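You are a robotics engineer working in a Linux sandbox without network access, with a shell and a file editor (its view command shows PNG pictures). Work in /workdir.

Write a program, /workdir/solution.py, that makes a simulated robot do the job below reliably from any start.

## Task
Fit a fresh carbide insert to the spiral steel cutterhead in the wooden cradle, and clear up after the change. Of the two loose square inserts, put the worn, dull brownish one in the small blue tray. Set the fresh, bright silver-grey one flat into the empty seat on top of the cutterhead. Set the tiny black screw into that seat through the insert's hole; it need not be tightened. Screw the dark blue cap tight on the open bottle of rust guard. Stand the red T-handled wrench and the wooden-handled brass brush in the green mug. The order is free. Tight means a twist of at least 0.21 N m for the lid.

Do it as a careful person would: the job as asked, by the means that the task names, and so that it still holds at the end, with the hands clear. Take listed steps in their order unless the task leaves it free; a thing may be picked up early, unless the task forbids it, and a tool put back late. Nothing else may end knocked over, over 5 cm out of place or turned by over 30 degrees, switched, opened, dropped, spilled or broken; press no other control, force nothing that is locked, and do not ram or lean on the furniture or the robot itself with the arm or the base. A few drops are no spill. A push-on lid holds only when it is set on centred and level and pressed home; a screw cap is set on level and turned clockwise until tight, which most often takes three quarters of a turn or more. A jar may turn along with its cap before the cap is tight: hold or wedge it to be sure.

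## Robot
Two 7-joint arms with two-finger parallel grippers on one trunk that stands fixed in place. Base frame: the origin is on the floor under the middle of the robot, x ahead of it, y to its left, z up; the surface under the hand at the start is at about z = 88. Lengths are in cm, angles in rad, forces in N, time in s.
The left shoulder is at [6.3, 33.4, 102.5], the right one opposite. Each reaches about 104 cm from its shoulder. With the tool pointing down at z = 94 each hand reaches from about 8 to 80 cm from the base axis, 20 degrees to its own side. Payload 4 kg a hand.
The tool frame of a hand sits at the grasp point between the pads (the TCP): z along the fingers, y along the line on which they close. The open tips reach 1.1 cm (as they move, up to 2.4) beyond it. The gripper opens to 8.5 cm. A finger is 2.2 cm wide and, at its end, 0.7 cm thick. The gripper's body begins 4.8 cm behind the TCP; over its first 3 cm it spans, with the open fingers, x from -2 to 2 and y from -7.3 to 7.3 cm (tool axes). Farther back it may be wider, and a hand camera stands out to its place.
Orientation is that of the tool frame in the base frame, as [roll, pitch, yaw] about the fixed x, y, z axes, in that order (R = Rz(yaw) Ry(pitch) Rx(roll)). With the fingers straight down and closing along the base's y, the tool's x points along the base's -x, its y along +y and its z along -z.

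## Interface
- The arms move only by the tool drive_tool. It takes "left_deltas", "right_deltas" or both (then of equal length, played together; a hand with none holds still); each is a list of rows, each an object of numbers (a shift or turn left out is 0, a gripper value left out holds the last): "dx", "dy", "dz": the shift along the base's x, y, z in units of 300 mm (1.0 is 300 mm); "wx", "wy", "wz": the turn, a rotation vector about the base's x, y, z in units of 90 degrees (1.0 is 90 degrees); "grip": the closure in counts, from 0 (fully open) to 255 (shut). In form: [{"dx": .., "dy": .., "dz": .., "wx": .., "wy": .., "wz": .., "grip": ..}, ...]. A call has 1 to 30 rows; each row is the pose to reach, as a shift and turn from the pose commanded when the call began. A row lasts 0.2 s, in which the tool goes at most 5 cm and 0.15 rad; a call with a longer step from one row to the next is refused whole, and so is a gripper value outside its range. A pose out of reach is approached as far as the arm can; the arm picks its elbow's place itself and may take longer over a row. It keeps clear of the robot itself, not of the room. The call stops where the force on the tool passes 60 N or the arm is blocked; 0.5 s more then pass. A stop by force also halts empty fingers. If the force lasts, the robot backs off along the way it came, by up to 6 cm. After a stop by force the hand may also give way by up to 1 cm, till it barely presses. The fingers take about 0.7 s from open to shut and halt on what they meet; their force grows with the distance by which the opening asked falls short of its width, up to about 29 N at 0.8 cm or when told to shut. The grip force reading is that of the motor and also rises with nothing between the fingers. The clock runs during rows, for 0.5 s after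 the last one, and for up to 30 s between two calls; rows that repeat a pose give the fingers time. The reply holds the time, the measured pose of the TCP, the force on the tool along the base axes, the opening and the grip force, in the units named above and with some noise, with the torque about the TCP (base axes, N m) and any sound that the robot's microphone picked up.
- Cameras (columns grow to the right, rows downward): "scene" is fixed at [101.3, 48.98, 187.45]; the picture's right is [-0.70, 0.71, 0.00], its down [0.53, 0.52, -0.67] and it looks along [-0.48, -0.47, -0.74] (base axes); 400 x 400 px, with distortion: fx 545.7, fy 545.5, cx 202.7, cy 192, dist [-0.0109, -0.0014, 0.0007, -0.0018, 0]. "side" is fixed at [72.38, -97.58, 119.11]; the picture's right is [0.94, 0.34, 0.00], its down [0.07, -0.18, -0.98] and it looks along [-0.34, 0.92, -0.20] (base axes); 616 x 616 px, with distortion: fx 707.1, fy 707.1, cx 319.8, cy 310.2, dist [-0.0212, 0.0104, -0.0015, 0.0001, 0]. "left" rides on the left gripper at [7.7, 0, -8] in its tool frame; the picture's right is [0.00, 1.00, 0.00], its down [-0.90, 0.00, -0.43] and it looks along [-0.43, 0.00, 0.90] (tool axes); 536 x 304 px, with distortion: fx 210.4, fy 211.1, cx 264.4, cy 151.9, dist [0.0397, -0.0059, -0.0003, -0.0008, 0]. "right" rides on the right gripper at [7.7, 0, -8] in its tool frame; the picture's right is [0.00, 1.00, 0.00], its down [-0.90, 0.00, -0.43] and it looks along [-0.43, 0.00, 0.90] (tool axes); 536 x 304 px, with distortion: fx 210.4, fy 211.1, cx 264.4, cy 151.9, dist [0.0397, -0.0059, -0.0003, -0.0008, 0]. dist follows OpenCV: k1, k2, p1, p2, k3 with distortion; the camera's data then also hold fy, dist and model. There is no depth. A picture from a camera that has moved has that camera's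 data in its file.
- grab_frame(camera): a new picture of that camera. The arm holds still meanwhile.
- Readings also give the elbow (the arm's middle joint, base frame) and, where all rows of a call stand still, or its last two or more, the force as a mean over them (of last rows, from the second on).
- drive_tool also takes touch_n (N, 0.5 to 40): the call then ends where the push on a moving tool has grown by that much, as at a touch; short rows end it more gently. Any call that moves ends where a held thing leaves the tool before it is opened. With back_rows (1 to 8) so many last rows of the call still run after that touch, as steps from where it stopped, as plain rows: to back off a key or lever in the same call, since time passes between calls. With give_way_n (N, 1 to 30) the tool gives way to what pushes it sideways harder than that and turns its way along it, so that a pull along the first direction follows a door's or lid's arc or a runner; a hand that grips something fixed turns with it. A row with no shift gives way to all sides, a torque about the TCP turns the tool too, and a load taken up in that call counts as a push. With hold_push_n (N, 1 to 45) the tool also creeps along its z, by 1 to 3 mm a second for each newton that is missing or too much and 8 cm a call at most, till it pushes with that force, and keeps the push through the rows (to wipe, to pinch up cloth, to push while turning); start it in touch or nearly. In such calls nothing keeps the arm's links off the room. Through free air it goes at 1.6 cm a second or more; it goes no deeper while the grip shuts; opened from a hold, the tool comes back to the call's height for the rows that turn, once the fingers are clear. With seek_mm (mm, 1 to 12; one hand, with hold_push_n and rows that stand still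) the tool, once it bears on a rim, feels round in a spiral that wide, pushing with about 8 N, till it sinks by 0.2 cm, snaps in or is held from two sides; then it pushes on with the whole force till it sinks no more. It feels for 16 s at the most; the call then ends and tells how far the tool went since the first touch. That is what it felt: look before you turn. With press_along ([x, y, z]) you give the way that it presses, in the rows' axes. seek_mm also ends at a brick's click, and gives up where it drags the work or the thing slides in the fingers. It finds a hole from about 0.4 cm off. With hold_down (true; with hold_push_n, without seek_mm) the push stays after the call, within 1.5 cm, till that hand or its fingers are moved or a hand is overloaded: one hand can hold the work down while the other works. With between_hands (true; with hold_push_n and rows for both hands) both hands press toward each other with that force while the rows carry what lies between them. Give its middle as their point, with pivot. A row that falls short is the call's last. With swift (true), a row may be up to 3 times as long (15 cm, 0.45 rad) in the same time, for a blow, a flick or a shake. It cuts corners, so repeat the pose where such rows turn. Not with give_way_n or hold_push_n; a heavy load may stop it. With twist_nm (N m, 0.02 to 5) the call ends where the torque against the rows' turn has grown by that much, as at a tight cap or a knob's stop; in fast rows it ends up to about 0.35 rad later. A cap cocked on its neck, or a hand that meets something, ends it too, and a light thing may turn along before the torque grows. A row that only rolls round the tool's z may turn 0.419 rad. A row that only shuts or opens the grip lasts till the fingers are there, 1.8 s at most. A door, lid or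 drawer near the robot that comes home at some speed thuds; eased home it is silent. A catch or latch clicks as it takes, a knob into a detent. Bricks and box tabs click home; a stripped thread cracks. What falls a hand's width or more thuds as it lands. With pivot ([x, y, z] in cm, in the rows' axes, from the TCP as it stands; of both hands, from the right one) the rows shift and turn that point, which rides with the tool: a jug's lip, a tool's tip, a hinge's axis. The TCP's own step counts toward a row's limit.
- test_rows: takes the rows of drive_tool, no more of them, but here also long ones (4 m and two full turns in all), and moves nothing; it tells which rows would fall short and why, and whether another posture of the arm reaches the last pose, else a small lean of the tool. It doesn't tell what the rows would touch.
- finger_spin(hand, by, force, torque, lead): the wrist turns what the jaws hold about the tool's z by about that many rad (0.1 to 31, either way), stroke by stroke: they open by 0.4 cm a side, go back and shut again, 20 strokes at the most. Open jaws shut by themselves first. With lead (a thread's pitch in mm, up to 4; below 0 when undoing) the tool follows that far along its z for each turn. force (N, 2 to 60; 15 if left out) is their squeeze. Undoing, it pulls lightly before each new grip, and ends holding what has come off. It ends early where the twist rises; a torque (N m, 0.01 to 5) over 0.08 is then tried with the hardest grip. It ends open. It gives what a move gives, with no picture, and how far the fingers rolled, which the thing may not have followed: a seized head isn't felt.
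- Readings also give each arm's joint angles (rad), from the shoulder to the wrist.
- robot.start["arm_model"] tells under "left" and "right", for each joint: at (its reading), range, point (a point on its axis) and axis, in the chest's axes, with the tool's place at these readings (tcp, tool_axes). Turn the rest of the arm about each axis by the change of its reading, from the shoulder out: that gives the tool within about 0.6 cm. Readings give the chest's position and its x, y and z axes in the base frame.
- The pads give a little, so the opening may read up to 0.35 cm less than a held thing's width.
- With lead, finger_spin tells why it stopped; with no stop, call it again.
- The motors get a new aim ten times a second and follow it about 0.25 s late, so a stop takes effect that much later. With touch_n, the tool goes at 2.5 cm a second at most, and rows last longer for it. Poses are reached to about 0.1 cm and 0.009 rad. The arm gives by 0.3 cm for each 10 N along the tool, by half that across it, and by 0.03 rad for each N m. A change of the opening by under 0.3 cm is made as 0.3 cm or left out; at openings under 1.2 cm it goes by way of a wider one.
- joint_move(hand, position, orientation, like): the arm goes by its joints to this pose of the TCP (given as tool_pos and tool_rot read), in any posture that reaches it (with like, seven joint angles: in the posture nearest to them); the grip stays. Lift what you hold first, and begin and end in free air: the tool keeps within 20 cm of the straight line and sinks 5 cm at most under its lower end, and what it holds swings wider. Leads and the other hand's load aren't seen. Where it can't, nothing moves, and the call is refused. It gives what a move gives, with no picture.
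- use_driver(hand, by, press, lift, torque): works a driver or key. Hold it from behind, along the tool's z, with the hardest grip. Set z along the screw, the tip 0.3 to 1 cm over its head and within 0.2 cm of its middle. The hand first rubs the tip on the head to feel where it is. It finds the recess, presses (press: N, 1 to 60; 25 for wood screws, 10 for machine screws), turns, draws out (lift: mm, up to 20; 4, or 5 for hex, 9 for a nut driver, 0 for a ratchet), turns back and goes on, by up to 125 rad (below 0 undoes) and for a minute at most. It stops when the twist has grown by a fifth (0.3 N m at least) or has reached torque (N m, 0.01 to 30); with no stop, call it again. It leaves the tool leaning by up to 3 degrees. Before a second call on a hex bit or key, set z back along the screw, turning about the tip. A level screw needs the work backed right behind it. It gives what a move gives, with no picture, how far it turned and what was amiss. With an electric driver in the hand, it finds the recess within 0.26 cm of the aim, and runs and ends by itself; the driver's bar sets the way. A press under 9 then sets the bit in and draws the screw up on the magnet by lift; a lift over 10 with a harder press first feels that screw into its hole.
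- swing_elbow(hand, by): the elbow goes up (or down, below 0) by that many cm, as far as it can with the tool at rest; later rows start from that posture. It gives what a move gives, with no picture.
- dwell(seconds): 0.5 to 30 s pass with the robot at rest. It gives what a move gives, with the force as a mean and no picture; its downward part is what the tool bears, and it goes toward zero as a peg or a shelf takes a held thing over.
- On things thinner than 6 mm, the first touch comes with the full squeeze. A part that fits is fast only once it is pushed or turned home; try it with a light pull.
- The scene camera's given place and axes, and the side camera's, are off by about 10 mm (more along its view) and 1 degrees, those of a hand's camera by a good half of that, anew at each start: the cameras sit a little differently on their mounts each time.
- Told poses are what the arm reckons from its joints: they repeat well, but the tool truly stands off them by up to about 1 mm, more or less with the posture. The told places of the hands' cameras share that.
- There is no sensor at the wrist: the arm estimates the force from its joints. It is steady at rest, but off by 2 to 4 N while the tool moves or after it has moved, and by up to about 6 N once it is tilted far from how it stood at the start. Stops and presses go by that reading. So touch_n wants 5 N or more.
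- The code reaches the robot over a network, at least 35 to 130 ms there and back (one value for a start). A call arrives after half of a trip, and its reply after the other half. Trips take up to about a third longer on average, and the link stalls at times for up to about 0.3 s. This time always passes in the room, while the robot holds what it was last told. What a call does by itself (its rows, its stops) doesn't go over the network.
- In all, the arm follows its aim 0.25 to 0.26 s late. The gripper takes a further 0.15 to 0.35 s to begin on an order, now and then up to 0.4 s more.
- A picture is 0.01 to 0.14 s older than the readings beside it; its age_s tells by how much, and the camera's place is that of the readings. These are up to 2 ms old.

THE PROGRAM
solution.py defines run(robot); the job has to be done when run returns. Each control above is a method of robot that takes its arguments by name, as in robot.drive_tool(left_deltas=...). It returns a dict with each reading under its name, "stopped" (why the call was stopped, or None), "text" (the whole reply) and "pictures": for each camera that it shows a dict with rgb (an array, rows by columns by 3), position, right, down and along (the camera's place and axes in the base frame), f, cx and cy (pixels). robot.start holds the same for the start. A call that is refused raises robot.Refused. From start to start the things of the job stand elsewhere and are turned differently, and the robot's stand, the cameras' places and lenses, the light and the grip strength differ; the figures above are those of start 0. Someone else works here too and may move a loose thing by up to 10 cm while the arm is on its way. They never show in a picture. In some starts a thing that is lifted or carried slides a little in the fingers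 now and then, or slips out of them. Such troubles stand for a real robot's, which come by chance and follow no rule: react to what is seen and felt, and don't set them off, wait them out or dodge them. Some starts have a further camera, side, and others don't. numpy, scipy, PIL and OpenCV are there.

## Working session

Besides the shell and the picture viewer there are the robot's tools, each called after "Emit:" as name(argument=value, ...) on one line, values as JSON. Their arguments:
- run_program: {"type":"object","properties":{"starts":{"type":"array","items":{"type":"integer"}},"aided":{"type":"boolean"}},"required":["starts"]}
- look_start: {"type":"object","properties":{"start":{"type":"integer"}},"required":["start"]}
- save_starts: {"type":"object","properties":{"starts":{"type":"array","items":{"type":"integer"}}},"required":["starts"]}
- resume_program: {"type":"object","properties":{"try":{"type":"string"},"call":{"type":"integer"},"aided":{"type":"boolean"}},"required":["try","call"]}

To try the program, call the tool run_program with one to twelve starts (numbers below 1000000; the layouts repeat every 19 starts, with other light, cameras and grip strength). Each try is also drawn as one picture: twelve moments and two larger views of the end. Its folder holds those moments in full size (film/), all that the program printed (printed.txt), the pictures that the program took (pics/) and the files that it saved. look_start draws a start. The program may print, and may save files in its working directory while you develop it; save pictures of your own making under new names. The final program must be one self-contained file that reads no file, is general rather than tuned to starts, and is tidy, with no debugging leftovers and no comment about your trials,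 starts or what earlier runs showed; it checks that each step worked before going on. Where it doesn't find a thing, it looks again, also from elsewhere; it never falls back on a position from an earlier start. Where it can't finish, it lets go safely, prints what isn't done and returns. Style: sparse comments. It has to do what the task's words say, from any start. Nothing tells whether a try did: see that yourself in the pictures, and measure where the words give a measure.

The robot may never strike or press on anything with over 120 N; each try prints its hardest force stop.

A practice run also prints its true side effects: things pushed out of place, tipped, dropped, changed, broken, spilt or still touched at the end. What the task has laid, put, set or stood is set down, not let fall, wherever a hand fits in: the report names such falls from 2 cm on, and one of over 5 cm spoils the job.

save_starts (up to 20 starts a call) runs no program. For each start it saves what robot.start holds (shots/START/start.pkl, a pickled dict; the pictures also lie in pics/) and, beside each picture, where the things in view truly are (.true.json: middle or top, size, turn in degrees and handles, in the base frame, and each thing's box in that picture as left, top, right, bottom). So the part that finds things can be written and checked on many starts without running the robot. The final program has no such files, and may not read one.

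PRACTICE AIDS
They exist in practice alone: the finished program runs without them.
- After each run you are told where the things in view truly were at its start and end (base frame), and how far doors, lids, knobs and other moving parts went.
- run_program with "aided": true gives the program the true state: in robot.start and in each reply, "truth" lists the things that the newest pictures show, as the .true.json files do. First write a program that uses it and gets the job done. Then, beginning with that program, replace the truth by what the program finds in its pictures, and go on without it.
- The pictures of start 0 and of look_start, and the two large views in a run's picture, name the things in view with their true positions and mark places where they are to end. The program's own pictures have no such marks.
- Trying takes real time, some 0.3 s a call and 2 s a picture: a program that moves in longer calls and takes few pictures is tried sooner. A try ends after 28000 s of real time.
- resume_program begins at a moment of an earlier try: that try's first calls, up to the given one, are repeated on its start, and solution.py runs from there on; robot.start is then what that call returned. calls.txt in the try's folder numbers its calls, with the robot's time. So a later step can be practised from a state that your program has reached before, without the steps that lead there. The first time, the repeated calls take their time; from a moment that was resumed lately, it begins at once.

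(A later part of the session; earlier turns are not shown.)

```bash
cd /workdir && cat src/g_job.py
```

```text
Plan = namedtuple("Plan", "score arm pose width direct name spot toppled", defaults=(False,))
TIPS_DOWN = BENCH + 2.38
OPENINGS = {"worn": 2.3, "fresh": 2.3, "screw": 1.9, "cap": 4.6}
RELEASES = {"worn": 2.3, "fresh": 1.9, "screw": 1.5, "cap": 5.0, "wrench": 1.4, "brush": 4.5}


def rod_grasps(name, spot):
    """Ways to grip a lying tool: (TCP pose, opening, whether it can be stood up from there)."""
    frame, level = frame_of(spot), frame_of(spot._replace(roll=0.0))[1]

    def grasp(point, R, width, thick, aside=0.0, depth=0.8):
        point, R = moved(np.array(point), frame) + level[:, 1] * aside, level @ R
        corners = np.array(list(product((-0.7, 0.7), (-width / 2 - 0.7, width / 2 + 0.7), [fingertip(thick) - 0.4])))
        limits = (UP, point[2] - BENCH - 0.2), (level[:, 2], depth)
        advance = min(((corners @ R.T @ up).min() - 0.4 + room) / -(R[:, 2] @ up) for up, room in limits)
        return (point + R[:, 2] * advance, R), width

    def swung(roll, tilt, flip):
        return turn([roll, 0, 0]) @ turn([0, tilt, 0]) @ attitude(flip)

    for flip in (0, PI):
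        if name == "wrench":
            for (x, tilt), roll in product(((7.6, 0.68), (7.85, 0.56)), (0, 0.15, -0.15)):
                yield *grasp((x, 0, 0), swung(roll, tilt, flip), 2.0, 0.55), True
            for x, tilt in product((7.0, 4.0), (0, -0.3, -0.6)):
                yield *grasp((x, 0, (x - 11) * SHAFT_SLOPE), swung(0, tilt, flip), 2.0, 0.55), False
            for y, roll in product((-2.4, 2.4), (0, 0.35, -0.35, 0.65, -0.65)):
                yield *grasp((11, y, 0), swung(roll, 0, flip + PI / 2), 3.6, 2.0), False
            continue
        thick = 1.1 + 0.7 * abs(math.sin(spot.roll))
        for x, tilt, roll in product((14.0, 17.5, 11.5, 9.0), (0.65, 0.45, 0.25, 0.0, -0.4), (0, 0.22, -0.22)):
            yield *grasp((x, 0, 0), swung(roll, tilt, flip), thick + 1.2, thick), x > 11 and tilt >= 0
        for tilt, roll in product((0.0, 0.4, -0.4), (0.36, -0.36)):
            if thick > 1.5:
                yield *grasp((3.8, 1.3, 0), swung(roll, tilt, flip), 2.4, 1.2, depth=1.1), False
            else:
                for x in (9.0, 12.0, 16.0):
                    yield *grasp((x, 0, 0), swung(roll, tilt, flip), 4.0, thick, -2.6 * roll), False


def on_end(facing):
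    """The axes of a tool that stands upright, held by a hand that points along facing."""
    return np.array([UP, np.cross(UP, heading(facing)), -heading(facing)]).T


def aligned(grasp):
    """The brush's frame in the hand once the pads have turned its flat sides to them and centred it."""
    p, R = grasp
    R = R @ turn([wrap(math.atan2(R[1, 2], R[1, 1]), PI / 2), 0, 0])
    return p * [1, 0, 1], R


class Job(Cell):
    """The steps of the job."""

    def __init__(self, robot):
        super().__init__(robot)
        self.misses, self.overturned = [], False

    def goal_poses(self, name):
        """Tool poses at which a small thing can be set into its place."""
        if name == "worn":
            tray = self.find("tray")
            return [(at_height(tray.p, TIPS_DOWN + 0.3), attitude(tray.yaw + a)) for a in around(8)]
        if name == "cap":
            return [(self.find("bottle").p + UP * 2, attitude(a)) for a in around(8)]
        seat = self.find("seat")
        return [(seat.p + UP * 2.6, attitude(seat.yaw + a)) for a in (PI / 2, -PI / 2)]

    def goal_pose(self, name, arm):
        skip = {"worn": "tray", "cap": "bottle"}.get(name, "seat"), name
        return best((arm.ease([pose, raised(pose, 4)], OPENINGS[name], skip=skip), pose)
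                    for pose in self.goal_poses(name))

    def misses_at(self, pose):
        return sum(norm(pose[0] - p) < 1.5 and norm(pose[1] - R) < 0.5 for p, R in self.misses)

    def access(self, arm, name, spot, pose, width):
        """How well the arm can come down to this grip on a small thing and see it on the way."""
        poses = [raised(pose, 0.5), backed(pose, 3), raised(backed(pose, 3), 2.5)]
        ease = arm.ease(poses, width, skip=(name,))
        if ease < -3:
            return ease
        screened = 1 - min(arm.outlook(each, spot.p, (name,)) for each in poses[1:])
        return ease + min(ease, 0.0) - 0.5 * (ease < 0.15) - 1.5 * screened - 0.25 * self.misses_at(pose)

    def plan_small(self, name, spot):
        plans, width, yaws = [], OPENINGS[name], spot.yaw + around(4 if name in ("worn", "fresh") else 16)
        for arm in self.arms:
            there = self.goal_pose(name, arm)[0]
            if name == "cap":
                there = min(there, self.holds(arm.other)[0][0])
            for yaw, lean in product(yaws, (0, 0.22, -0.22, 0.42, -0.42)):
                R = attitude(yaw, lean)
                corner = R @ [-0.6 * np.sign(lean), 0, TIPS_DOWN - BENCH - 0.5]
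                pose = at_height(spot.p, BENCH + 0.5) - corner, R
                here = self.access(arm, name, spot, pose, width)
                direct = there > -1 and not lean
                if direct:
                    score = here + 0.5 * min(there, 1.1)
                else:
                    score = min(here, 0.6) - 0.3 - 0.3 * abs(lean) - (there < -1)
                plans.append(Plan(score, arm, pose, width, direct, name, spot._replace(yaw=yaw)))
        return best(plans)

    def plan_toppled(self, name, spot):
        """Here a direct grip turns the insert over, or tips the screw from head to side or from side to foot."""
        if name == "fresh":
            grips = [(yaw, attitude(yaw, 0.9), (-0.8, 0, 2.15), 0.2, True) for yaw in spot.yaw + around(4)]
        elif spot.pitch > 2.5:
            grips = [(yaw, attitude(yaw, -0.45), (0.15, 0, 2.39), 0.42, True) for yaw in around(16)]
        else:
            grips = [(spot.yaw, attitude(spot.yaw + flip, lean), (-0.7 * np.sign(lean), 0, 2.05), ON_SIDE[0],
                      lean > 0.8) for flip, lean in ((PI, 0.87), *product((0, PI), (0, 0.4, -0.4)))]
        plans, width = [], OPENINGS[name]
        for arm, (yaw, R, contact, high, direct) in product(self.arms, grips):
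            pose = at_height(spot.p, BENCH + high) - R @ contact, R
            ease = self.access(arm, name, spot, pose, width)
            plans.append(Plan(ease - 0.9 * (not direct), arm, pose, width, direct, name, spot._replace(yaw=yaw), True))
        return best(plans)

    def holds(self, arm, company=False):
        """Poses for a hand round the bottle, each with its ease, the best first."""
        bottle = self.find("bottle")
        poses = [(at_height(bottle.p, BENCH + high), attitude(yaw, PI / 2 - slant))
                 for yaw in around(24) for high, slant in ((7.5, 0.25), (7.0, 0.42))]
        ease = partial(arm.ease, width=WIDE, skip=("bottle", "cap"), want=3.0, company=company)
        return ranked((ease([pose, backed(pose, 6), backed(pose, 11)]), pose) for pose in poses)

    def stand_frame(self, name, facing):
        """Where to stand a tool for a hand that points along facing: (room on the way down, frame)."""
        floor, ahead, upright = at_height(self.find("mug").p, BENCH + MUG_FLOOR + 0.2), heading(facing), on_end(facing)
        if name == "wrench":
            return 1.0, (floor - ahead * 3.0 + upright[:, 1] * 0.8, turn(np.cross(UP, ahead) * 0.54) @ upright)
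        section = RODS[name][RODS[name][:, 0] < 1.0]
        shifts = (heading(around(18)) * np.arange(0.3, 2.2, 0.3)[:, None, None]).reshape(-1, 1, 1, 3)
        feet = floor - upright @ section[:, :3].mean(0) * [1, 1, 0] + shifts
        passing = feet + np.outer(np.arange(0, 12, 0.6), UP)[:, None] + section[:, :3] @ upright.T
        rooms = (self.distance(passing, only=("mug", "wrench")) - section[:, 3]).min((1, 2))
        return rooms.max(), (feet[rooms.argmax(), 0, 0], upright)

    def plan_stand(self, name, arm, grip):
        """The best tool pose for standing up a tool that is held at grip (the TCP in its frame)."""
        options = []
        for facing in around(24):
            pose = compose((self.find("mug").p - UP * 8.6, on_end(facing)), grip)
            if name == "brush" and min(arm.chain.comfort(pose), arm.chain.comfort(raised(pose, 12))) < 0:
                continue
            room, frame = self.stand_frame(name, facing)
            pose = compose(frame, grip)
            poses = [raised(pose, by) for by in (0, 4, 8, 12)] + [backed(pose, by) for by in (1.5, 3, 7)]
            ease = arm.ease(poses, RELEASES[name], skip=(name,), want=0.25 if name == "wrench" else 1.5)
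            turning = 0.05 * norm(pose[1] - arm.pose[1]) if arm.held else 0.0
            options.append((ease - 1.5 * max(0.0, 0.7 - room) - turning - 0.4 * self.misses_at(pose), pose))
        return best(options or [(-9.0, None)])

    def plan_rod(self, name, spot):
        plans = []
        for arm, (pose, width, direct) in product(self.arms, rod_grasps(name, spot)):
            ease = arm.ease([pose, backed(pose, 3), raised(backed(pose, 3), 3)], width, skip=(name,), want=1.0)
            plans.append(Plan(ease - 0.7 * self.misses_at(pose), arm, pose, width, direct, name, spot))
        plans = ranked(plans)
        options = [plans[0]._replace(score=plans[0].score - 1.5, direct=False)]
        for plan in [plan for plan in plans if plan.direct and plan.score > 0]:
            if plan.score <= best(options).score:
                break
            grip = compose(invert(frame_of(spot)), plan.pose)
            score = min(plan.score, self.plan_stand(name, plan.arm, grip)[0])
            if score > -0.15:
                options.append(plan._replace(score=score))
            if score > 0.8:
                break
        return best(options)

    def plan(self, name, spot):
        if name in RODS:
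            return self.plan_rod(name, spot)
        toppled = spot.pitch > 0.5 or name == "fresh" and self.overturned
        return self.plan_toppled(name, spot) if toppled else self.plan_small(name, spot)

    def approach(self, name):
        """Bring a hand close over a thing, looking again as it comes; returns the plan to grip it."""
        for _ in range(6):
            plan = self.plan(name, self.inspect_screw() if name == "screw" else self.find(name))
            if plan.score < (-2.2 if name in RODS else -3.0):
                self.lose(name, frame_of(plan.spot))
                break
            arm = plan.arm
            grip = compose(invert(frame_of(plan.spot)), plan.pose)
            arm.other.park()
            arm.grip(plan.width)
            arm.go(raised(backed(plan.pose, 3), 2.5))
            for high in (3.0, 1.8):
                seen = self.sight(name, arm)
                if seen is None or apart(seen.p, plan.spot.p) > 1.2:
                    break
                seen = seen._replace(yaw=plan.spot.yaw + wrap(seen.yaw - plan.spot.yaw, SYMMETRY[name]))
                if abs(seen.yaw - plan.spot.yaw) > 0.3:
                    break
                plan = plan._replace(spot=seen, pose=compose(frame_of(seen), grip))
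                if high < 2:
                    return plan
                arm.line(backed(plan.pose, 2.0), 1.5)
            arm.line(raised(arm.pose, 3))
        raise Trouble(f"no way to get at the {name}")

    def squeeze_lightly(self, arm, size, ask, least, **options):
        """Close on a tiny part with little force: a hard grip shoots it out."""
        floor = arm.pose[0][2]
        for _ in range(7):
            arm.grip(size + 0.4, 4, **options)
            arm.grip(ask, 4, **options)
            if least < arm.squeeze < 12 or arm.pose[0][2] > floor + 0.17:
                return
            ask, least = ask + (0.02 if arm.squeeze >= 12 else -0.02), 0.85 * least
        if arm.squeeze >= 12:
            arm.grip(ask, 4, **options)

    def take(self, name):
        """Grip a thing and lift it a little; returns the arm that holds it."""
        plan = self.approach(name)
        arm, pose = plan.arm, plan.pose
        self.misses.append(pose)
        if name in ("worn", "fresh"):
            arm.settle(raised(pose, 0.5))
            arm.feel(-UP * 1.2)
            push = {} if plan.toppled else {"hold_push_n": 5}
            self.squeeze_lightly(arm, INSERT_SIDE - 0.05, INSERT_SIDE - 0.08, 3.0, **push)
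        elif name == "screw":
            arm.settle(raised(pose, 0.4 if plan.toppled else 0.28))
            if plan.toppled:
                arm.feel(-UP, force=5.0)
            if plan.spot.pitch == ON_HEAD[1]:
                arm.grip(0.0)
            else:
                self.squeeze_lightly(arm, SCREW_WIDE, SCREW_WIDE - 0.1, 0.8)
        else:
            pose = raised(pose, 0.25 if name == "cap" else 0.1)
            if not arm.feel(pose[0] - arm.pose[0], 0.3, 8.0):
                arm.settle(pose, 0.1)
            if norm(arm.pose[0] - pose[0]) < 0.6:
                arm.grip(0.0)
            if not 0.25 < arm.opening < plan.width - 0.4:
                self.lose(name, frame_of(plan.spot))
                raise Trouble(f"the fingers do not get round the {name}")
        arm.held = plan
        arm.grasp = compose(invert((at_height(pose[0], arm.pose[0][2]), pose[1])), frame_of(plan.spot))
        if name == "brush":
            arm.grasp = aligned(arm.grasp)
        del self.spots[name], self.shapes[name]
        arm.line(raised(backed(pose, 1.5), 1.5), 0.5)
        self.check_load(arm)
        self.misses.pop()
        if name not in RODS:
            self.measure_load(arm)
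        return arm

    def let_go(self, arm, width=None):
        arm.grip(width or RELEASES[arm.held.name], 3)
        arm.held = None
        return spot_at(compose(arm.pose, arm.grasp))

    def lay_down(self, arm, spot):
        """Set the held thing on the bench as it lay before."""
        held = arm.held
        pose = compose(frame_of(spot), invert(arm.grasp))
        arm.go(raised(pose, 2.0))
        arm.line(raised(pose, 0.6), 0.7)
        arm.feel(-UP * 1.2)
        self.let_go(arm, held.width)
        arm.line(raised(backed(pose, 3), 2), 1.0)
        self.note(held.name, spot)
        if held.toppled and held.name == "fresh":
            self.lose("fresh", frame_of(spot))

    def relay_spot(self, arm):
        """A bare place within this arm's reach from which the held thing can be taken to its goal."""
        held, grip = arm.held, invert(arm.grasp)
        body = RODS.get(held.name, np.array([[0, 0, 0.5, 2.0]]))
        rests = RESTS.get(held.name, [(TOPS[held.name], 0.0)])
        high, roll = min(rests, key=lambda rest: abs(wrap(rest[1] - held.spot.roll)))
        pitch, yaws, options = 0.0, around(8) if held.name in RODS else [held.spot.yaw], []
        if held.toppled and held.name == "fresh":
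            (high, pitch), yaws = (1.34, 1.55), held.spot.yaw + around(8)
        elif held.toppled:
            tipped = (1.25, 1.82) if held.spot.pitch == ON_HEAD[1] else (SCREW_TALL, 0.1)
            (high, pitch), yaws = tipped if held.direct else ON_SIDE, held.spot.yaw + around(8)
        for x, y, yaw in product(range(30, 72, 3), range(-45, 46, 3), yaws):
            spot = Spot(np.array([x, y, BENCH + high]), yaw, pitch=pitch, roll=roll)
            balls = placed(body, frame_of(spot))
            room = (self.distance(balls[:, :3]) - balls[:, 3]).min()
            if room > 1.2 and balls[:, 0].min() > self.edge + 4:
                ease = arm.ease([compose(frame_of(spot), grip)], held.width)
                if ease > 0.3:
                    detour = 0.04 * apart(spot.p, held.spot.p) + 0.1 * abs(wrap(yaw - held.spot.yaw))
                    options.append((min(room, 3.5) - detour, spot))
        tried = [(-0.15, held.spot)]
        for _, spot in ranked(options):
            if all(apart(spot.p, other.p) > 5 or spot.yaw != other.yaw for _, other in tried[1:]):
                plan = self.plan(held.name, spot._replace(pitch=0.0) if held.name == "fresh" else spot)
                tried.append((plan.score if plan.direct else -9.0, spot))
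                if tried[-1][0] > 0.5 or len(tried) > 100:
                    break
        spot = best(tried)[1]
        if spot is held.spot:
            raise Trouble(f"no place to hand the {held.name} on")
        return spot

    def fetch(self, name):
        """Take a thing in a grip that can bring it to its goal, by way of the bench if need be."""
        for _ in range(5):
            arm = self.take(name)
            plan = arm.held
            if name == "fresh":
                # With its bevelled sides it feels narrower when it lies upside down.
                self.overturned = not plan.toppled and arm.opening < INSERT_SIDE - 0.07
            if plan.direct and not plan.toppled and not (name == "fresh" and self.overturned):
                return arm
            self.lay_down(arm, self.relay_spot(arm))
        raise Trouble(f"no grip brings the {name} to its place")

    def hover(self, arm, target, high):
        """Carry the held thing over its goal and see the goal there."""
        name = arm.held.name
        for _ in range(4):
            before, (ease, pose) = self.find(target), self.goal_pose(name, arm)
            if ease < -1:
                break
            arm.go(raised(pose, high))
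            seen = self.sight(target, arm)
            if seen and apart(seen.p, before.p) < 1.5:
                return pose[0] + seen.p - before.p, turn(UP * wrap(seen.yaw - before.yaw, SYMMETRY[target])) @ pose[1]
        raise Trouble(f"no way to bring the {name} to the {target}")

    def discard_worn(self):
        arm = self.fetch("worn")
        pose = self.hover(arm, "tray", 4.0)
        self.check_load(arm)
        arm.line(raised(pose, 0.7), 1.0)
        arm.feel(-UP * 1.4)
        spot = self.let_go(arm)
        arm.line(raised(pose, 3.0), 1.0)
        self.confirm("worn", arm, spot, 0.6)

    def lower_to_seat(self, arm, ahead, aside=0.0):
        """Touch the held part down this far off the seat's middle; returns the pose with the tips on its shoulder."""
        pose = self.hover(arm, "seat", 3.5)
        arm.line((pose[0] + UP * 3.5 - heading(self.find("seat").yaw) * 8, pose[1]), 1.5)
        self.measure_load(arm)
        arm.line(raised(pose, 3.5), 1.5)
        arm.line(raised(pose, 1.6), 1.0)
        seat = self.sight("seat", arm) or self.find("seat")
        self.check_load(arm)
        aim = seat.p + heading(seat.yaw) * ahead + pose[1][:, 0] * (aside - arm.grasp[0][0])
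        pose = at_height(aim, pose[0][2]), pose[1]
        arm.settle(raised(pose, 0.55), 0.05)
        arm.feel(-UP * 1.2, force=5.0)
        return pose

    def seat_insert(self):
        """Lay the insert just clear of the seat's shoulder, then slide it home under the fingertips."""
        arm = self.fetch("fresh")
        pose, seat = self.lower_to_seat(arm, 0.25), self.find("seat")
        home, ahead = seat._replace(p=seat.p + UP * INSERT_THICK), heading(seat.yaw)
        expected = home._replace(p=at_height(self.let_go(arm).p, home.p[2]))
        for slides in range(4):
            arm.line(raised(pose, 2.0), 0.7)
            arm.grip(RELEASES["fresh"])
            off = self.confirm("fresh", arm, expected, 0.5).p - home.p
            if slides and norm(off) < 0.07 + 0.06 * slides:
                return
            arm.grip(0.0)
            arm.settle((at_height(home.p + off + ahead * 0.25, pose[0][2] + 0.45), pose[1]), 0.08)
            arm.feel(-UP, force=5.0)
            end = arm.pose[0] - off - ahead * 0.15, pose[1]
            arm.play(sweep(arm.pose, end, 0.1) + [end], hold_push_n=5)
            expected = home
        self.lose("fresh", frame_of(home))
        raise Trouble("the insert does not slide home")

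    def seat_screw(self):
        """Set the screw in and give it a turn; it has caught its thread if it stays under a light pull."""
        arm = self.fetch("screw")
        plan = arm.held
        for aside in (0.0, 0.15, -0.15):
            pose, seat = self.lower_to_seat(arm, 0.0, aside), self.find("seat")
            self.let_go(arm)
            arm.settle(raised(pose, 0.2), 0.08)
            self.call("finger_spin", hand=arm.side, by=2 * PI, force=4, lead=0.8)
            self.squeeze_lightly(arm, SCREW_WIDE, SCREW_WIDE - 0.1, 0.8)
            arm.line(raised(arm.pose, 0.8), 0.2)
            arm.line(raised(arm.pose, 1.2), 0.7)
            if arm.squeeze < 0.6:
                arm.grip(RELEASES["screw"])
                arm.go(raised(pose, 2.0))
                return self.confirm("screw", arm, seat._replace(p=seat.p + UP * SCREW_TALL), 0.2)
            arm.held = plan
        raise Trouble("the screw does not catch in the seat")

    def steady_bottle(self, holder):
        """Close the free hand round the bottle, watched by the hand that hovers over it."""
        holder.grip(WIDE)
        for _ in range(4):
            before, poses = self.find("bottle"), [pose for ease, pose in self.holds(holder, True)[:10] if ease > -0.5]
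            if not poses:
                break
            pose = next((pose for pose in poses if holder.can_go(backed(pose, 11))), poses[0])
            holder.go(backed(pose, 11))
            seen = self.sight("bottle", holder.other)
            if seen and apart(seen.p, before.p) < 1.0:
                pose = pose[0] + seen.p - before.p, pose[1]
                holder.line(pose, 1.5)
                for width in (BOTTLE_WIDE + 0.5, 0.0):
                    holder.grip(width)
                if abs(holder.opening - BOTTLE_WIDE) < 0.8:
                    return pose
                holder.grip(WIDE)
                holder.line(backed(pose, 11), 1.5)
            self.hover(holder.other, "bottle", 7.0)
        raise Trouble("no way to hold the bottle")

    def set_cap_on(self, arm, pose):
        """Lower the cap from this pose over the neck, feeling round if it catches; returns the neck's top."""
        for again in (False, True):
            if again:
                arm.line(pose, 1.5)
            neck = (self.sight("bottle", arm) or self.find("bottle")).p
            self.check_load(arm)
            arm.settle((neck - pose[1][:, 0] * arm.grasp[0][0] + UP * 3.2, pose[1]), 0.08)
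            arm.feel(-UP * 2.5, 0.15)
            if compose(arm.pose, arm.grasp)[0][2] > neck[2] + 1.0:
                arm.play([arm.pose] * 2, hold_push_n=8, seek_mm=4)
            if compose(arm.pose, arm.grasp)[0][2] < neck[2] + 1.0:
                break
        return neck

    def screw_on(self, arm, neck):
        """Turn the cap till it is tight, undoing one that jams early; returns whether it worked."""
        rolled = 0.0
        for _ in range(5):
            reply = self.call("finger_spin", hand=arm.side, by=8.0, force=25, torque=0.35, lead=3.0)
            rolled += abs(reply["fingers rolled"])
            if "twist" in reply["text"]:
                if rolled > 2.8:
                    return True
                self.call("finger_spin", hand=arm.side, by=-rolled - 2.0, force=40, lead=-3.0)
                rolled = 0.0
            arm.grip(OPENINGS["cap"])
            arm.settle((neck + UP * 1.65, arm.pose[1]), 0.1)
        return False

    def close_bottle(self):
        arm = self.fetch("cap")
        self.hover(arm, "bottle", 7.0)
        hold = self.steady_bottle(arm.other)
        neck = self.set_cap_on(arm, arm.pose)
        tight = self.screw_on(arm, neck)
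        self.let_go(arm)
        arm.line(raised(arm.pose, 6), 1.5)
        arm.other.grip(WIDE)
        arm.other.line(backed(hold, 11), 1.5)
        self.confirm("cap", arm, Spot(neck + UP * 0.35), 0.4)
        if not tight:
            raise Trouble("the cap is not tight")

    def stand(self, name):
        arm = self.fetch(name)
        for _ in range(4):
            grasp, before = arm.grasp, self.find("mug")
            ease, pose = self.plan_stand(name, arm, invert(grasp))
            if ease < -0.45:
                break
            inward = unit(at_height(compose(pose, grasp)[1][:, 0], 0)) * (0.9 if name == "wrench" else 0.0)
            above = pose[0] + inward + UP * 12, pose[1]
            if not arm.can_go(above):
                arm.other.park()
            arm.go(above)
            self.look_at(before.p + UP * 3, 28, arm.other, ways=(pose[1][:, 1], -pose[1][:, 1]))
            self.check_load(arm)
            self.measure_load(arm, [arm.other.look()])
            seen = self.sight("mug", arm.other) or self.find("mug")
            if apart(seen.p, before.p) > 1.0 or norm(arm.grasp[0] - grasp[0]) > 0.8:
                continue
            pose = pose[0] + seen.p - before.p - pose[1] @ (arm.grasp[0] - grasp[0]), pose[1]
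            arm.line((pose[0] + inward + UP * 11.5, pose[1]), 1.0)
            if not arm.feel(-UP * 9.5, 0.45):
                arm.line(raised(pose, 1.2), 0.5)
                arm.feel(-UP * 2.4, force=12.0 if name == "wrench" else 6.0)
                self.let_go(arm)
                arm.line(backed(pose, 7), 1.0)
                return self.confirm_standing(name)
            self.misses.append(pose)
            arm.line((pose[0] + inward + UP * 12, pose[1]), 1.5)
        raise Trouble(f"no way to stand the {name} in the mug")

    def recover(self):
        """Get the hands into free air and set down what is still held."""
        for arm in self.arms:
            if not arm.held and arm.pose[0][2] < BENCH + 22:
                arm.grip(WIDE if arm.opening > 4.5 else max(arm.opening, 2.3))
                arm.play(sweep(arm.pose, backed(arm.pose, 11 if arm.opening > 6 else 5), 1.5))
        for arm in self.arms:
            for fresh_place in (False, True):
                if arm.held:
                    with suppress(Trouble):
                        arm.other.park()
                        self.lay_down(arm, self.relay_spot(arm) if fresh_place else arm.held.spot)
            if arm.held:
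                arm.feel(UP * (BENCH - arm.pose[0][2]), 0.5)
                self.lose(arm.held.name, frame_of(self.let_go(arm)))
                arm.play(sweep(arm.pose, backed(arm.pose, 5), 1.5))

    def attempt(self, name, step):
        """Try a step till it works; returns whether it did."""
        for _ in range(8):
            try:
                step()
                return True
            except Trouble as trouble:
                print(trouble)
            with suppress(Trouble):
                self.recover()
            try:
                self.find(name)
            except Trouble as trouble:
                print(trouble)
                break
        return False

    def work(self):
        """Do the job; returns the things that are not in their places."""
        steps = {"cap": self.close_bottle, "worn": self.discard_worn, "fresh": self.seat_insert,
                 "screw": self.seat_screw, **{name: partial(self.stand, name) for name in RODS}}
        for arm in self.arms:
            with suppress(Trouble):
                arm.reset()
        self.explore()
        left = []
        for name, step in steps.items():
            if name == "screw" and "fresh" in left or not self.attempt(name, step):
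                left.append(name)
        for arm in self.arms:
            with suppress(Trouble):
                arm.park()
        return left


def run(robot):
    left = Job(robot).work()
    print(f"not done: {', '.join(left)}" if left else "all done")
```

```bash
cd /workdir && cat src/c_arm.py; cat src/z_exp5.py; cat tools/build.sh
```

```text
class Arm:
    """Motion of one arm and its gripper."""

    def __init__(self, cell, side):
        self.cell, self.side, self.sign = cell, side, 1 if side == "left" else -1
        self.chain = Chain(cell.state, side)
        self.held = self.grasp = self.other = self.wood = None
        first = cell.state["pictures"][side]
        axes = Rotation.from_matrix(np.array([first["right"], first["down"], first["along"]], float).T).as_matrix()
        self.mount = compose(invert(self.pose), (np.array(first["position"], float), axes))

    def read(self, name):
        return np.array(self.cell.state[f"{self.side}_{name}"], float)

    @property
    def pose(self):
        return self.read("tool_pos"), Rotation.from_euler("xyz", self.read("tool_rot")).as_matrix()

    @property
    def opening(self):
        return float(self.read("opening"))

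    @property
    def squeeze(self):
        return float(self.read("finger_force"))

    @property
    def load(self):
        return placed(RODS[self.held.name], self.grasp) if self.held and self.held.name in RODS else NOTHING

    def look(self):
        return View(self.cell.call("grab_frame", camera=self.side)["pictures"][self.side], self)

    def calibrate(self, views):
        """Learn the colour of the bench, and the camera's true place from how it sees the open fingers."""
        shades = np.vstack([view.shades()[:190:3, 150:390:3].reshape(-1, 3) for view in views])
        self.wood = np.median(shades[shades[:, 0] > np.median(shades[:, 0]) - 0.15], 0)
        own = copy(views[0])
        alike = [view.rgb.mean(2) for view in views if abs(view.opening - own.opening) < 0.2]
        brightest = np.max(alike, 0).astype(np.float32)
        (own.position, own.axes), own.paints, own.free = self.mount, {"dark": -brightest / 100}, np.ones_like(brightest)
        edges = [("dark", edge) for edge in finger_edges(own.opening)]
        frame, _ = snap([own], edges[:6], (np.zeros(3), np.eye(3)), (1, 1, 1, 0, 0, 0), (24, 20, 16, 10, 6, 4))
        frame, share = snap([own], edges, frame, (3, 3, 3, 0.05, 0.05, 0.05), (3, 2, 1.5, 1.5, 1.5))
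        if share > 0.7:
            self.mount = compose(invert(frame), self.mount)
        for view in views:
            view.adopt(self.mount, self.wood)

    def eye_pose(self, eye, R):
        """The tool pose that puts the camera at eye."""
        return np.asarray(eye, float) - R @ self.mount[0], R

    def play(self, poses, width=None, **options):
        """Drive through poses; returns why the arm stopped, or None."""
        p0, R0 = self.pose
        for first in range(0, len(poses), 30):
            part = poses[first:first + 30]
            rows = [dict(zip(("dx", "dy", "dz", "wx", "wy", "wz"),
                             np.r_[(p - p0) / 30, turn_vector(R @ R0.T) / (PI / 2)].tolist())) for p, R in part]
            if width is not None:
                for row in rows:
                    row["grip"] = float(np.clip(255 * (1 - width / WIDE), 0, 255))
            reply = self.cell.call("drive_tool", **{f"{self.side}_deltas": rows}, **options)
            signs = [sign for sign in ("out of reach", "leant on something") if sign in reply["text"]]
            if "leant on something" in signs:
                self.raise_elbow()
            if reply["stopped"] or signs:
                return reply["stopped"] or signs[0]
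            p0, R0 = part[-1]
        return None

    def grip(self, width, rows=1, **options):
        self.play([self.pose] * rows, width, **options)

    def line(self, goal, pace=4.0, **options):
        """Go straight to goal; a stop on the way is trouble."""
        for _ in range(3):
            stop = self.play(sweep(self.pose, goal, pace) + [goal], **options)
            if not stop:
                return
            if "held thing" not in stop:
                break
            if self.held:
                self.cell.check_load(self)
        raise Trouble(f"{self.side} arm: {stop}")

    def feel(self, shift, pace=0.1, force=6.0):
        """Shift the tool until it touches; returns whether it did."""
        p, R = self.pose
        stop = self.play(sweep((p, R), (p + shift, R), pace), touch_n=force)
        if stop and ("reach" in stop or "leant" in stop):
            raise Trouble(f"{self.side} arm: {stop}")
        return bool(stop)

    def settle(self, goal, within=0.06):
        """Come to goal closely; very short moves are not made, so each correction goes by way of a hop."""
        self.line(goal, 1.0)
        for _ in range(4):
            there = apart(self.pose[0], goal[0]) < within and abs(self.pose[0][2] - goal[0][2]) < 2 * within
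            if there or norm(self.read("ft_force")) > 9:
                break
            self.play([raised(goal, 0.3)] * 2 + [goal] * 2)

    def balls(self, poses, elbows, width, load):
        """For each pose, the balls of the hand, the arm and the load."""
        hand, shares = hand_balls(width), np.linspace(0, 0.8, 5)[:, None]
        limbs = [np.vstack([elbow + (self.chain.wrist(pose) - elbow) * shares,
                            elbow + (self.chain.shoulder - elbow) * shares[1:4]])
                 for pose, elbow in zip(poses, elbows)]
        return np.array([np.vstack([placed(hand, pose), np.c_[limb, np.full(len(limb), 5.0)], placed(load, pose)])
                         for pose, limb in zip(poses, limbs)])

    def body(self, laden=True):
        balls = self.balls([self.pose], [self.read("elbow")], self.opening, self.load if laden else NOTHING)[0]
        shoulder = np.r_[self.chain.shoulder + UP * 5, 8.0]
        return np.vstack([balls[:FINGER_BALLS:2] + [0, 0, 0, 0.5], balls[FINGER_BALLS:], shoulder])

    def room(self, poses, elbows, width, load, skip=(), company=True):
        """For each pose, the least distance to the things on the bench and to the other arm."""
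        balls = self.balls(poses, elbows, width, load)
        gaps = self.cell.distance(balls[..., :3], skip) - balls[..., 3]
        bulk = slice(FINGER_BALLS, balls.shape[1] - len(load))
        gaps[:, bulk] = np.minimum(gaps[:, bulk], 3 * (balls[:, bulk, 2] - balls[:, bulk, 3] - CLUTTER + 1.0))
        if company:
            gaps = np.minimum(gaps, cloud(self.other.body())(balls[..., :3]) - balls[..., 3] - 1.0)
        return gaps.min(1)

    def ease(self, poses, width, load=NOTHING, skip=(), want=1.5, company=False):
        """How well the arm can stand at these poses: 1 with room to spare, below 0 if it cannot."""
        found = [self.chain.posture(pose) for pose in poses]
        if any(posture is None for posture in found):
            return -9.0
        slack = min(self.chain.slack(q) for q, _ in found)
        if slack < 0.05:
            return slack - 5.0
        room = self.room(poses, [elbow for _, elbow in found], width, load, skip, company).min()
        return min((slack - 0.05) / 0.4, room / want, 1.0) + 0.05 * min(slack, 1.0)

    def outlook(self, pose, point, skip):
        """How clear the camera's line of sight to a point is at this pose: 1 with room to spare, 0 if screened."""
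        line = point + (compose(pose, self.mount)[0] - point) * np.linspace(0.1, 1, 40)[:, None]
        gap = self.cell.distance(line, skip).min()
        if self.other.held:
            gap = min(gap, cloud(self.other.body(laden=False))(line).min() / 4)
        return float(ramp(gap, 0.25, 0.9))

    def lifted(self, pose, z):
        """The pose at least as high as z, drawn toward the shoulder as far as the reach asks."""
        p, R = at_height(pose[0], max(z, pose[0][2])), pose[1]
        reach = self.chain.wrist(pose) - self.chain.shoulder
        inward, limit = -unit(at_height(reach, 0)), min(self.chain.upper + self.chain.fore - 2.5, max(norm(reach), 68))
        for _ in range(40):
            if norm(self.chain.wrist((p, R)) - self.chain.shoulder) <= limit + 0.01 or p[2] == pose[0][2]:
                break
            p = p + inward
        return p, R

    def route(self, q, start, goal, pace, skip):
        """The lowest path with room to spare, else the best one; returns its merit, poses and last joint angles.

        The poses end early where the elbow has to be raised again.
        """
        choice = (-99.0, [], q)
        hand = np.vstack([hand_balls(self.opening)[:FINGER_BALLS], self.load])
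        ends = self.room([start, goal], [self.chain.shoulder + UP * 40] * 2, self.opening, self.load, skip)
        for z in (BENCH + 8, BENCH + 14, BENCH + 18, BENCH + 23, BENCH + 29, BENCH + 36, BENCH + 43):
            top, over = self.lifted(start, z), self.lifted(goal, z)
            rise = [pose for a, b in self.stairs(start, top) for pose in sweep(a, b, 0.7 * pace)]
            fall = [pose for b, a in self.stairs(goal, over)[::-1] for pose in sweep(a, b, 0.7 * pace)]
            across = self.chain.glide(top, over, pace) or sweep(top, over, pace)
            path = rise + across + fall
            end, slack, elbows = self.chain.follow(q, path)
            leg, rest = path[:len(elbows)], [self.chain.posture(pose) for pose in path[len(elbows):]]
            if slack < -0.15 or any(found is None for found in rest):
                continue
            elbows += [elbow for _, elbow in rest]
            wanted = np.r_[np.full(len(rise), min(0.8, ends[0] - 0.4)), np.full(len(across), 2.5),
                           np.full(len(fall), min(0.8, ends[1] - 0.4))]
            for pose, end_room in zip((start, goal), ends):
                gone = np.array([norm(p - pose[0]) + 8 * norm(R - pose[1]) for p, R in path])
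                wanted = np.minimum(wanted, min(1.0, end_room - 0.4) + 0.15 * gone)
            spare = (self.room(path, elbows, self.opening, self.load, skip) - wanted).min()
            lowest = min((placed(hand, pose)[:, 2] - hand[:, 3]).min() for pose in across)
            merit = min(spare, 20 * (slack - 0.03), lowest - CLUTTER - 0.3)
            if merit > choice[0]:
                choice = merit, leg, end
            if merit >= 0:
                break
        return choice

    @staticmethod
    def stairs(low, high):
        """Legs from a pose to its lifted one, straight up at first."""
        climb = high[0][2] - low[0][2]
        if climb < 0.01:
            return []
        if apart(low[0], high[0]) < 0.01 or climb < 3:
            return [(low, high)]
        return [(low, raised(low, 2.5)), (raised(low, 2.5), high)]

    def leap(self, pose):
        """Go by the joints into the tidy posture; returns whether the robot agreed."""
        found = self.chain.posture(pose)
        try:
            return found is not None and not self.cell.call(
                "joint_move", hand=self.side, position=pose[0].tolist(), like=found[0].tolist(),
                orientation=Rotation.from_matrix(pose[1]).as_euler("xyz").tolist())["stopped"]
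        except Trouble:
            return False

    def tidy(self, q, pose):
        found = self.chain.posture(pose)
        return found is not None and abs(q[2]) < 0.8 and abs(q[6] - found[0][6]) < 1.6

    def reset(self, pace=4.0):
        """Rise to free air and take the tidy posture there."""
        home = at_height(self.chain.shoulder + heading(self.sign * 0.2) * 38, BENCH + 36), attitude(self.sign * 0.2)
        top = self.lifted(self.pose, BENCH + 34)
        self.play([pose for a, b in self.stairs(self.pose, top) for pose in sweep(a, b, pace)] or [top])
        if not self.leap(home):
            self.play(self.route(self.read("joint angles"), self.pose, home, pace, ())[1] or [self.pose])
            self.leap(home)

    def can_go(self, goal):
        return self.route(self.read("joint angles"), self.pose, goal, 4.0, ())[0] > -0.3

    def raise_elbow(self):
        sag = self.chain.sag(self.pose, self.read("elbow"))
        if sag > 3:
            with suppress(Trouble):
                self.cell.call("swing_elbow", hand=self.side, by=float(sag))

    def go(self, goal, pace=4.0, skip=()):
        """Travel to goal clear of everything known."""
        fresh = False
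        for _ in range(8):
            merit, path, q = self.route(self.read("joint angles"), self.pose, goal, pace, skip)
            untidy = not self.held and not self.other.held and not self.tidy(q, goal)
            if (merit < -0.3 or untidy) and not fresh:
                self.reset(pace)
                fresh = True
                continue
            if merit < -1.0:
                break
            stop = self.play(path + path[-1:])
            self.raise_elbow()
            if not stop and norm(path[-1][0] - goal[0]) + norm(path[-1][1] - goal[1]) < 0.05:
                if norm(self.pose[0] - goal[0]) > 0.3:
                    self.line(goal)
                return
            if stop and "held thing" in stop:
                if self.held:
                    self.cell.check_load(self)
            elif stop and (fresh or "reach" not in stop):
                raise Trouble(f"{self.side} arm: {stop}")
        raise Trouble(f"the {self.side} arm finds no way there")

    def make_way(self):
        if not self.held:
            self.park()

    def park(self):
        goal = at_height(self.chain.shoulder + heading(self.sign * 0.8) * 34, BENCH + 34), attitude(self.sign * 0.8)
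        if norm(self.pose[0] - goal[0]) > 2:
            self.go(goal)
def run(robot):
    robot.start['arm_model']=MODEL
    robot.start['pictures']={s:robot.grab_frame(camera=s)['pictures'][s] for s in('left','right')}
    job=Job(robot); arm=min(job.arms,key=lambda a:a.pose[0][2])
    felt=arm.pose
    arm.grip(1.5,3)
    for h in (0.2,0.2,0.2):
        goal=raised(felt,h); out=[]
        arm.line(goal,1.0); out.append(arm.pose[0]-goal[0])
        for _ in range(5):
            arm.play([raised(goal, 0.3)] * 2 + [goal] * 2); out.append(arm.pose[0]-goal[0])
        for _ in range(4):
            arm.play([raised(goal, 0.6)] * 2 + [goal] * 3); out.append(arm.pose[0]-goal[0])
        print(' '.join('%.2f/%.2f'%(norm(o[:2]),o[2]) for o in out))
        arm.feel(-UP*0.6,force=5.0); print('felt',arm.pose[0]-felt[0])
#!/bin/bash
# build.sh [overlay files...]
cd /workdir; cat src/[a-w]_*.py "$@" > solution.py; python3 -m py_compile solution.py && wc -l solution.py
```

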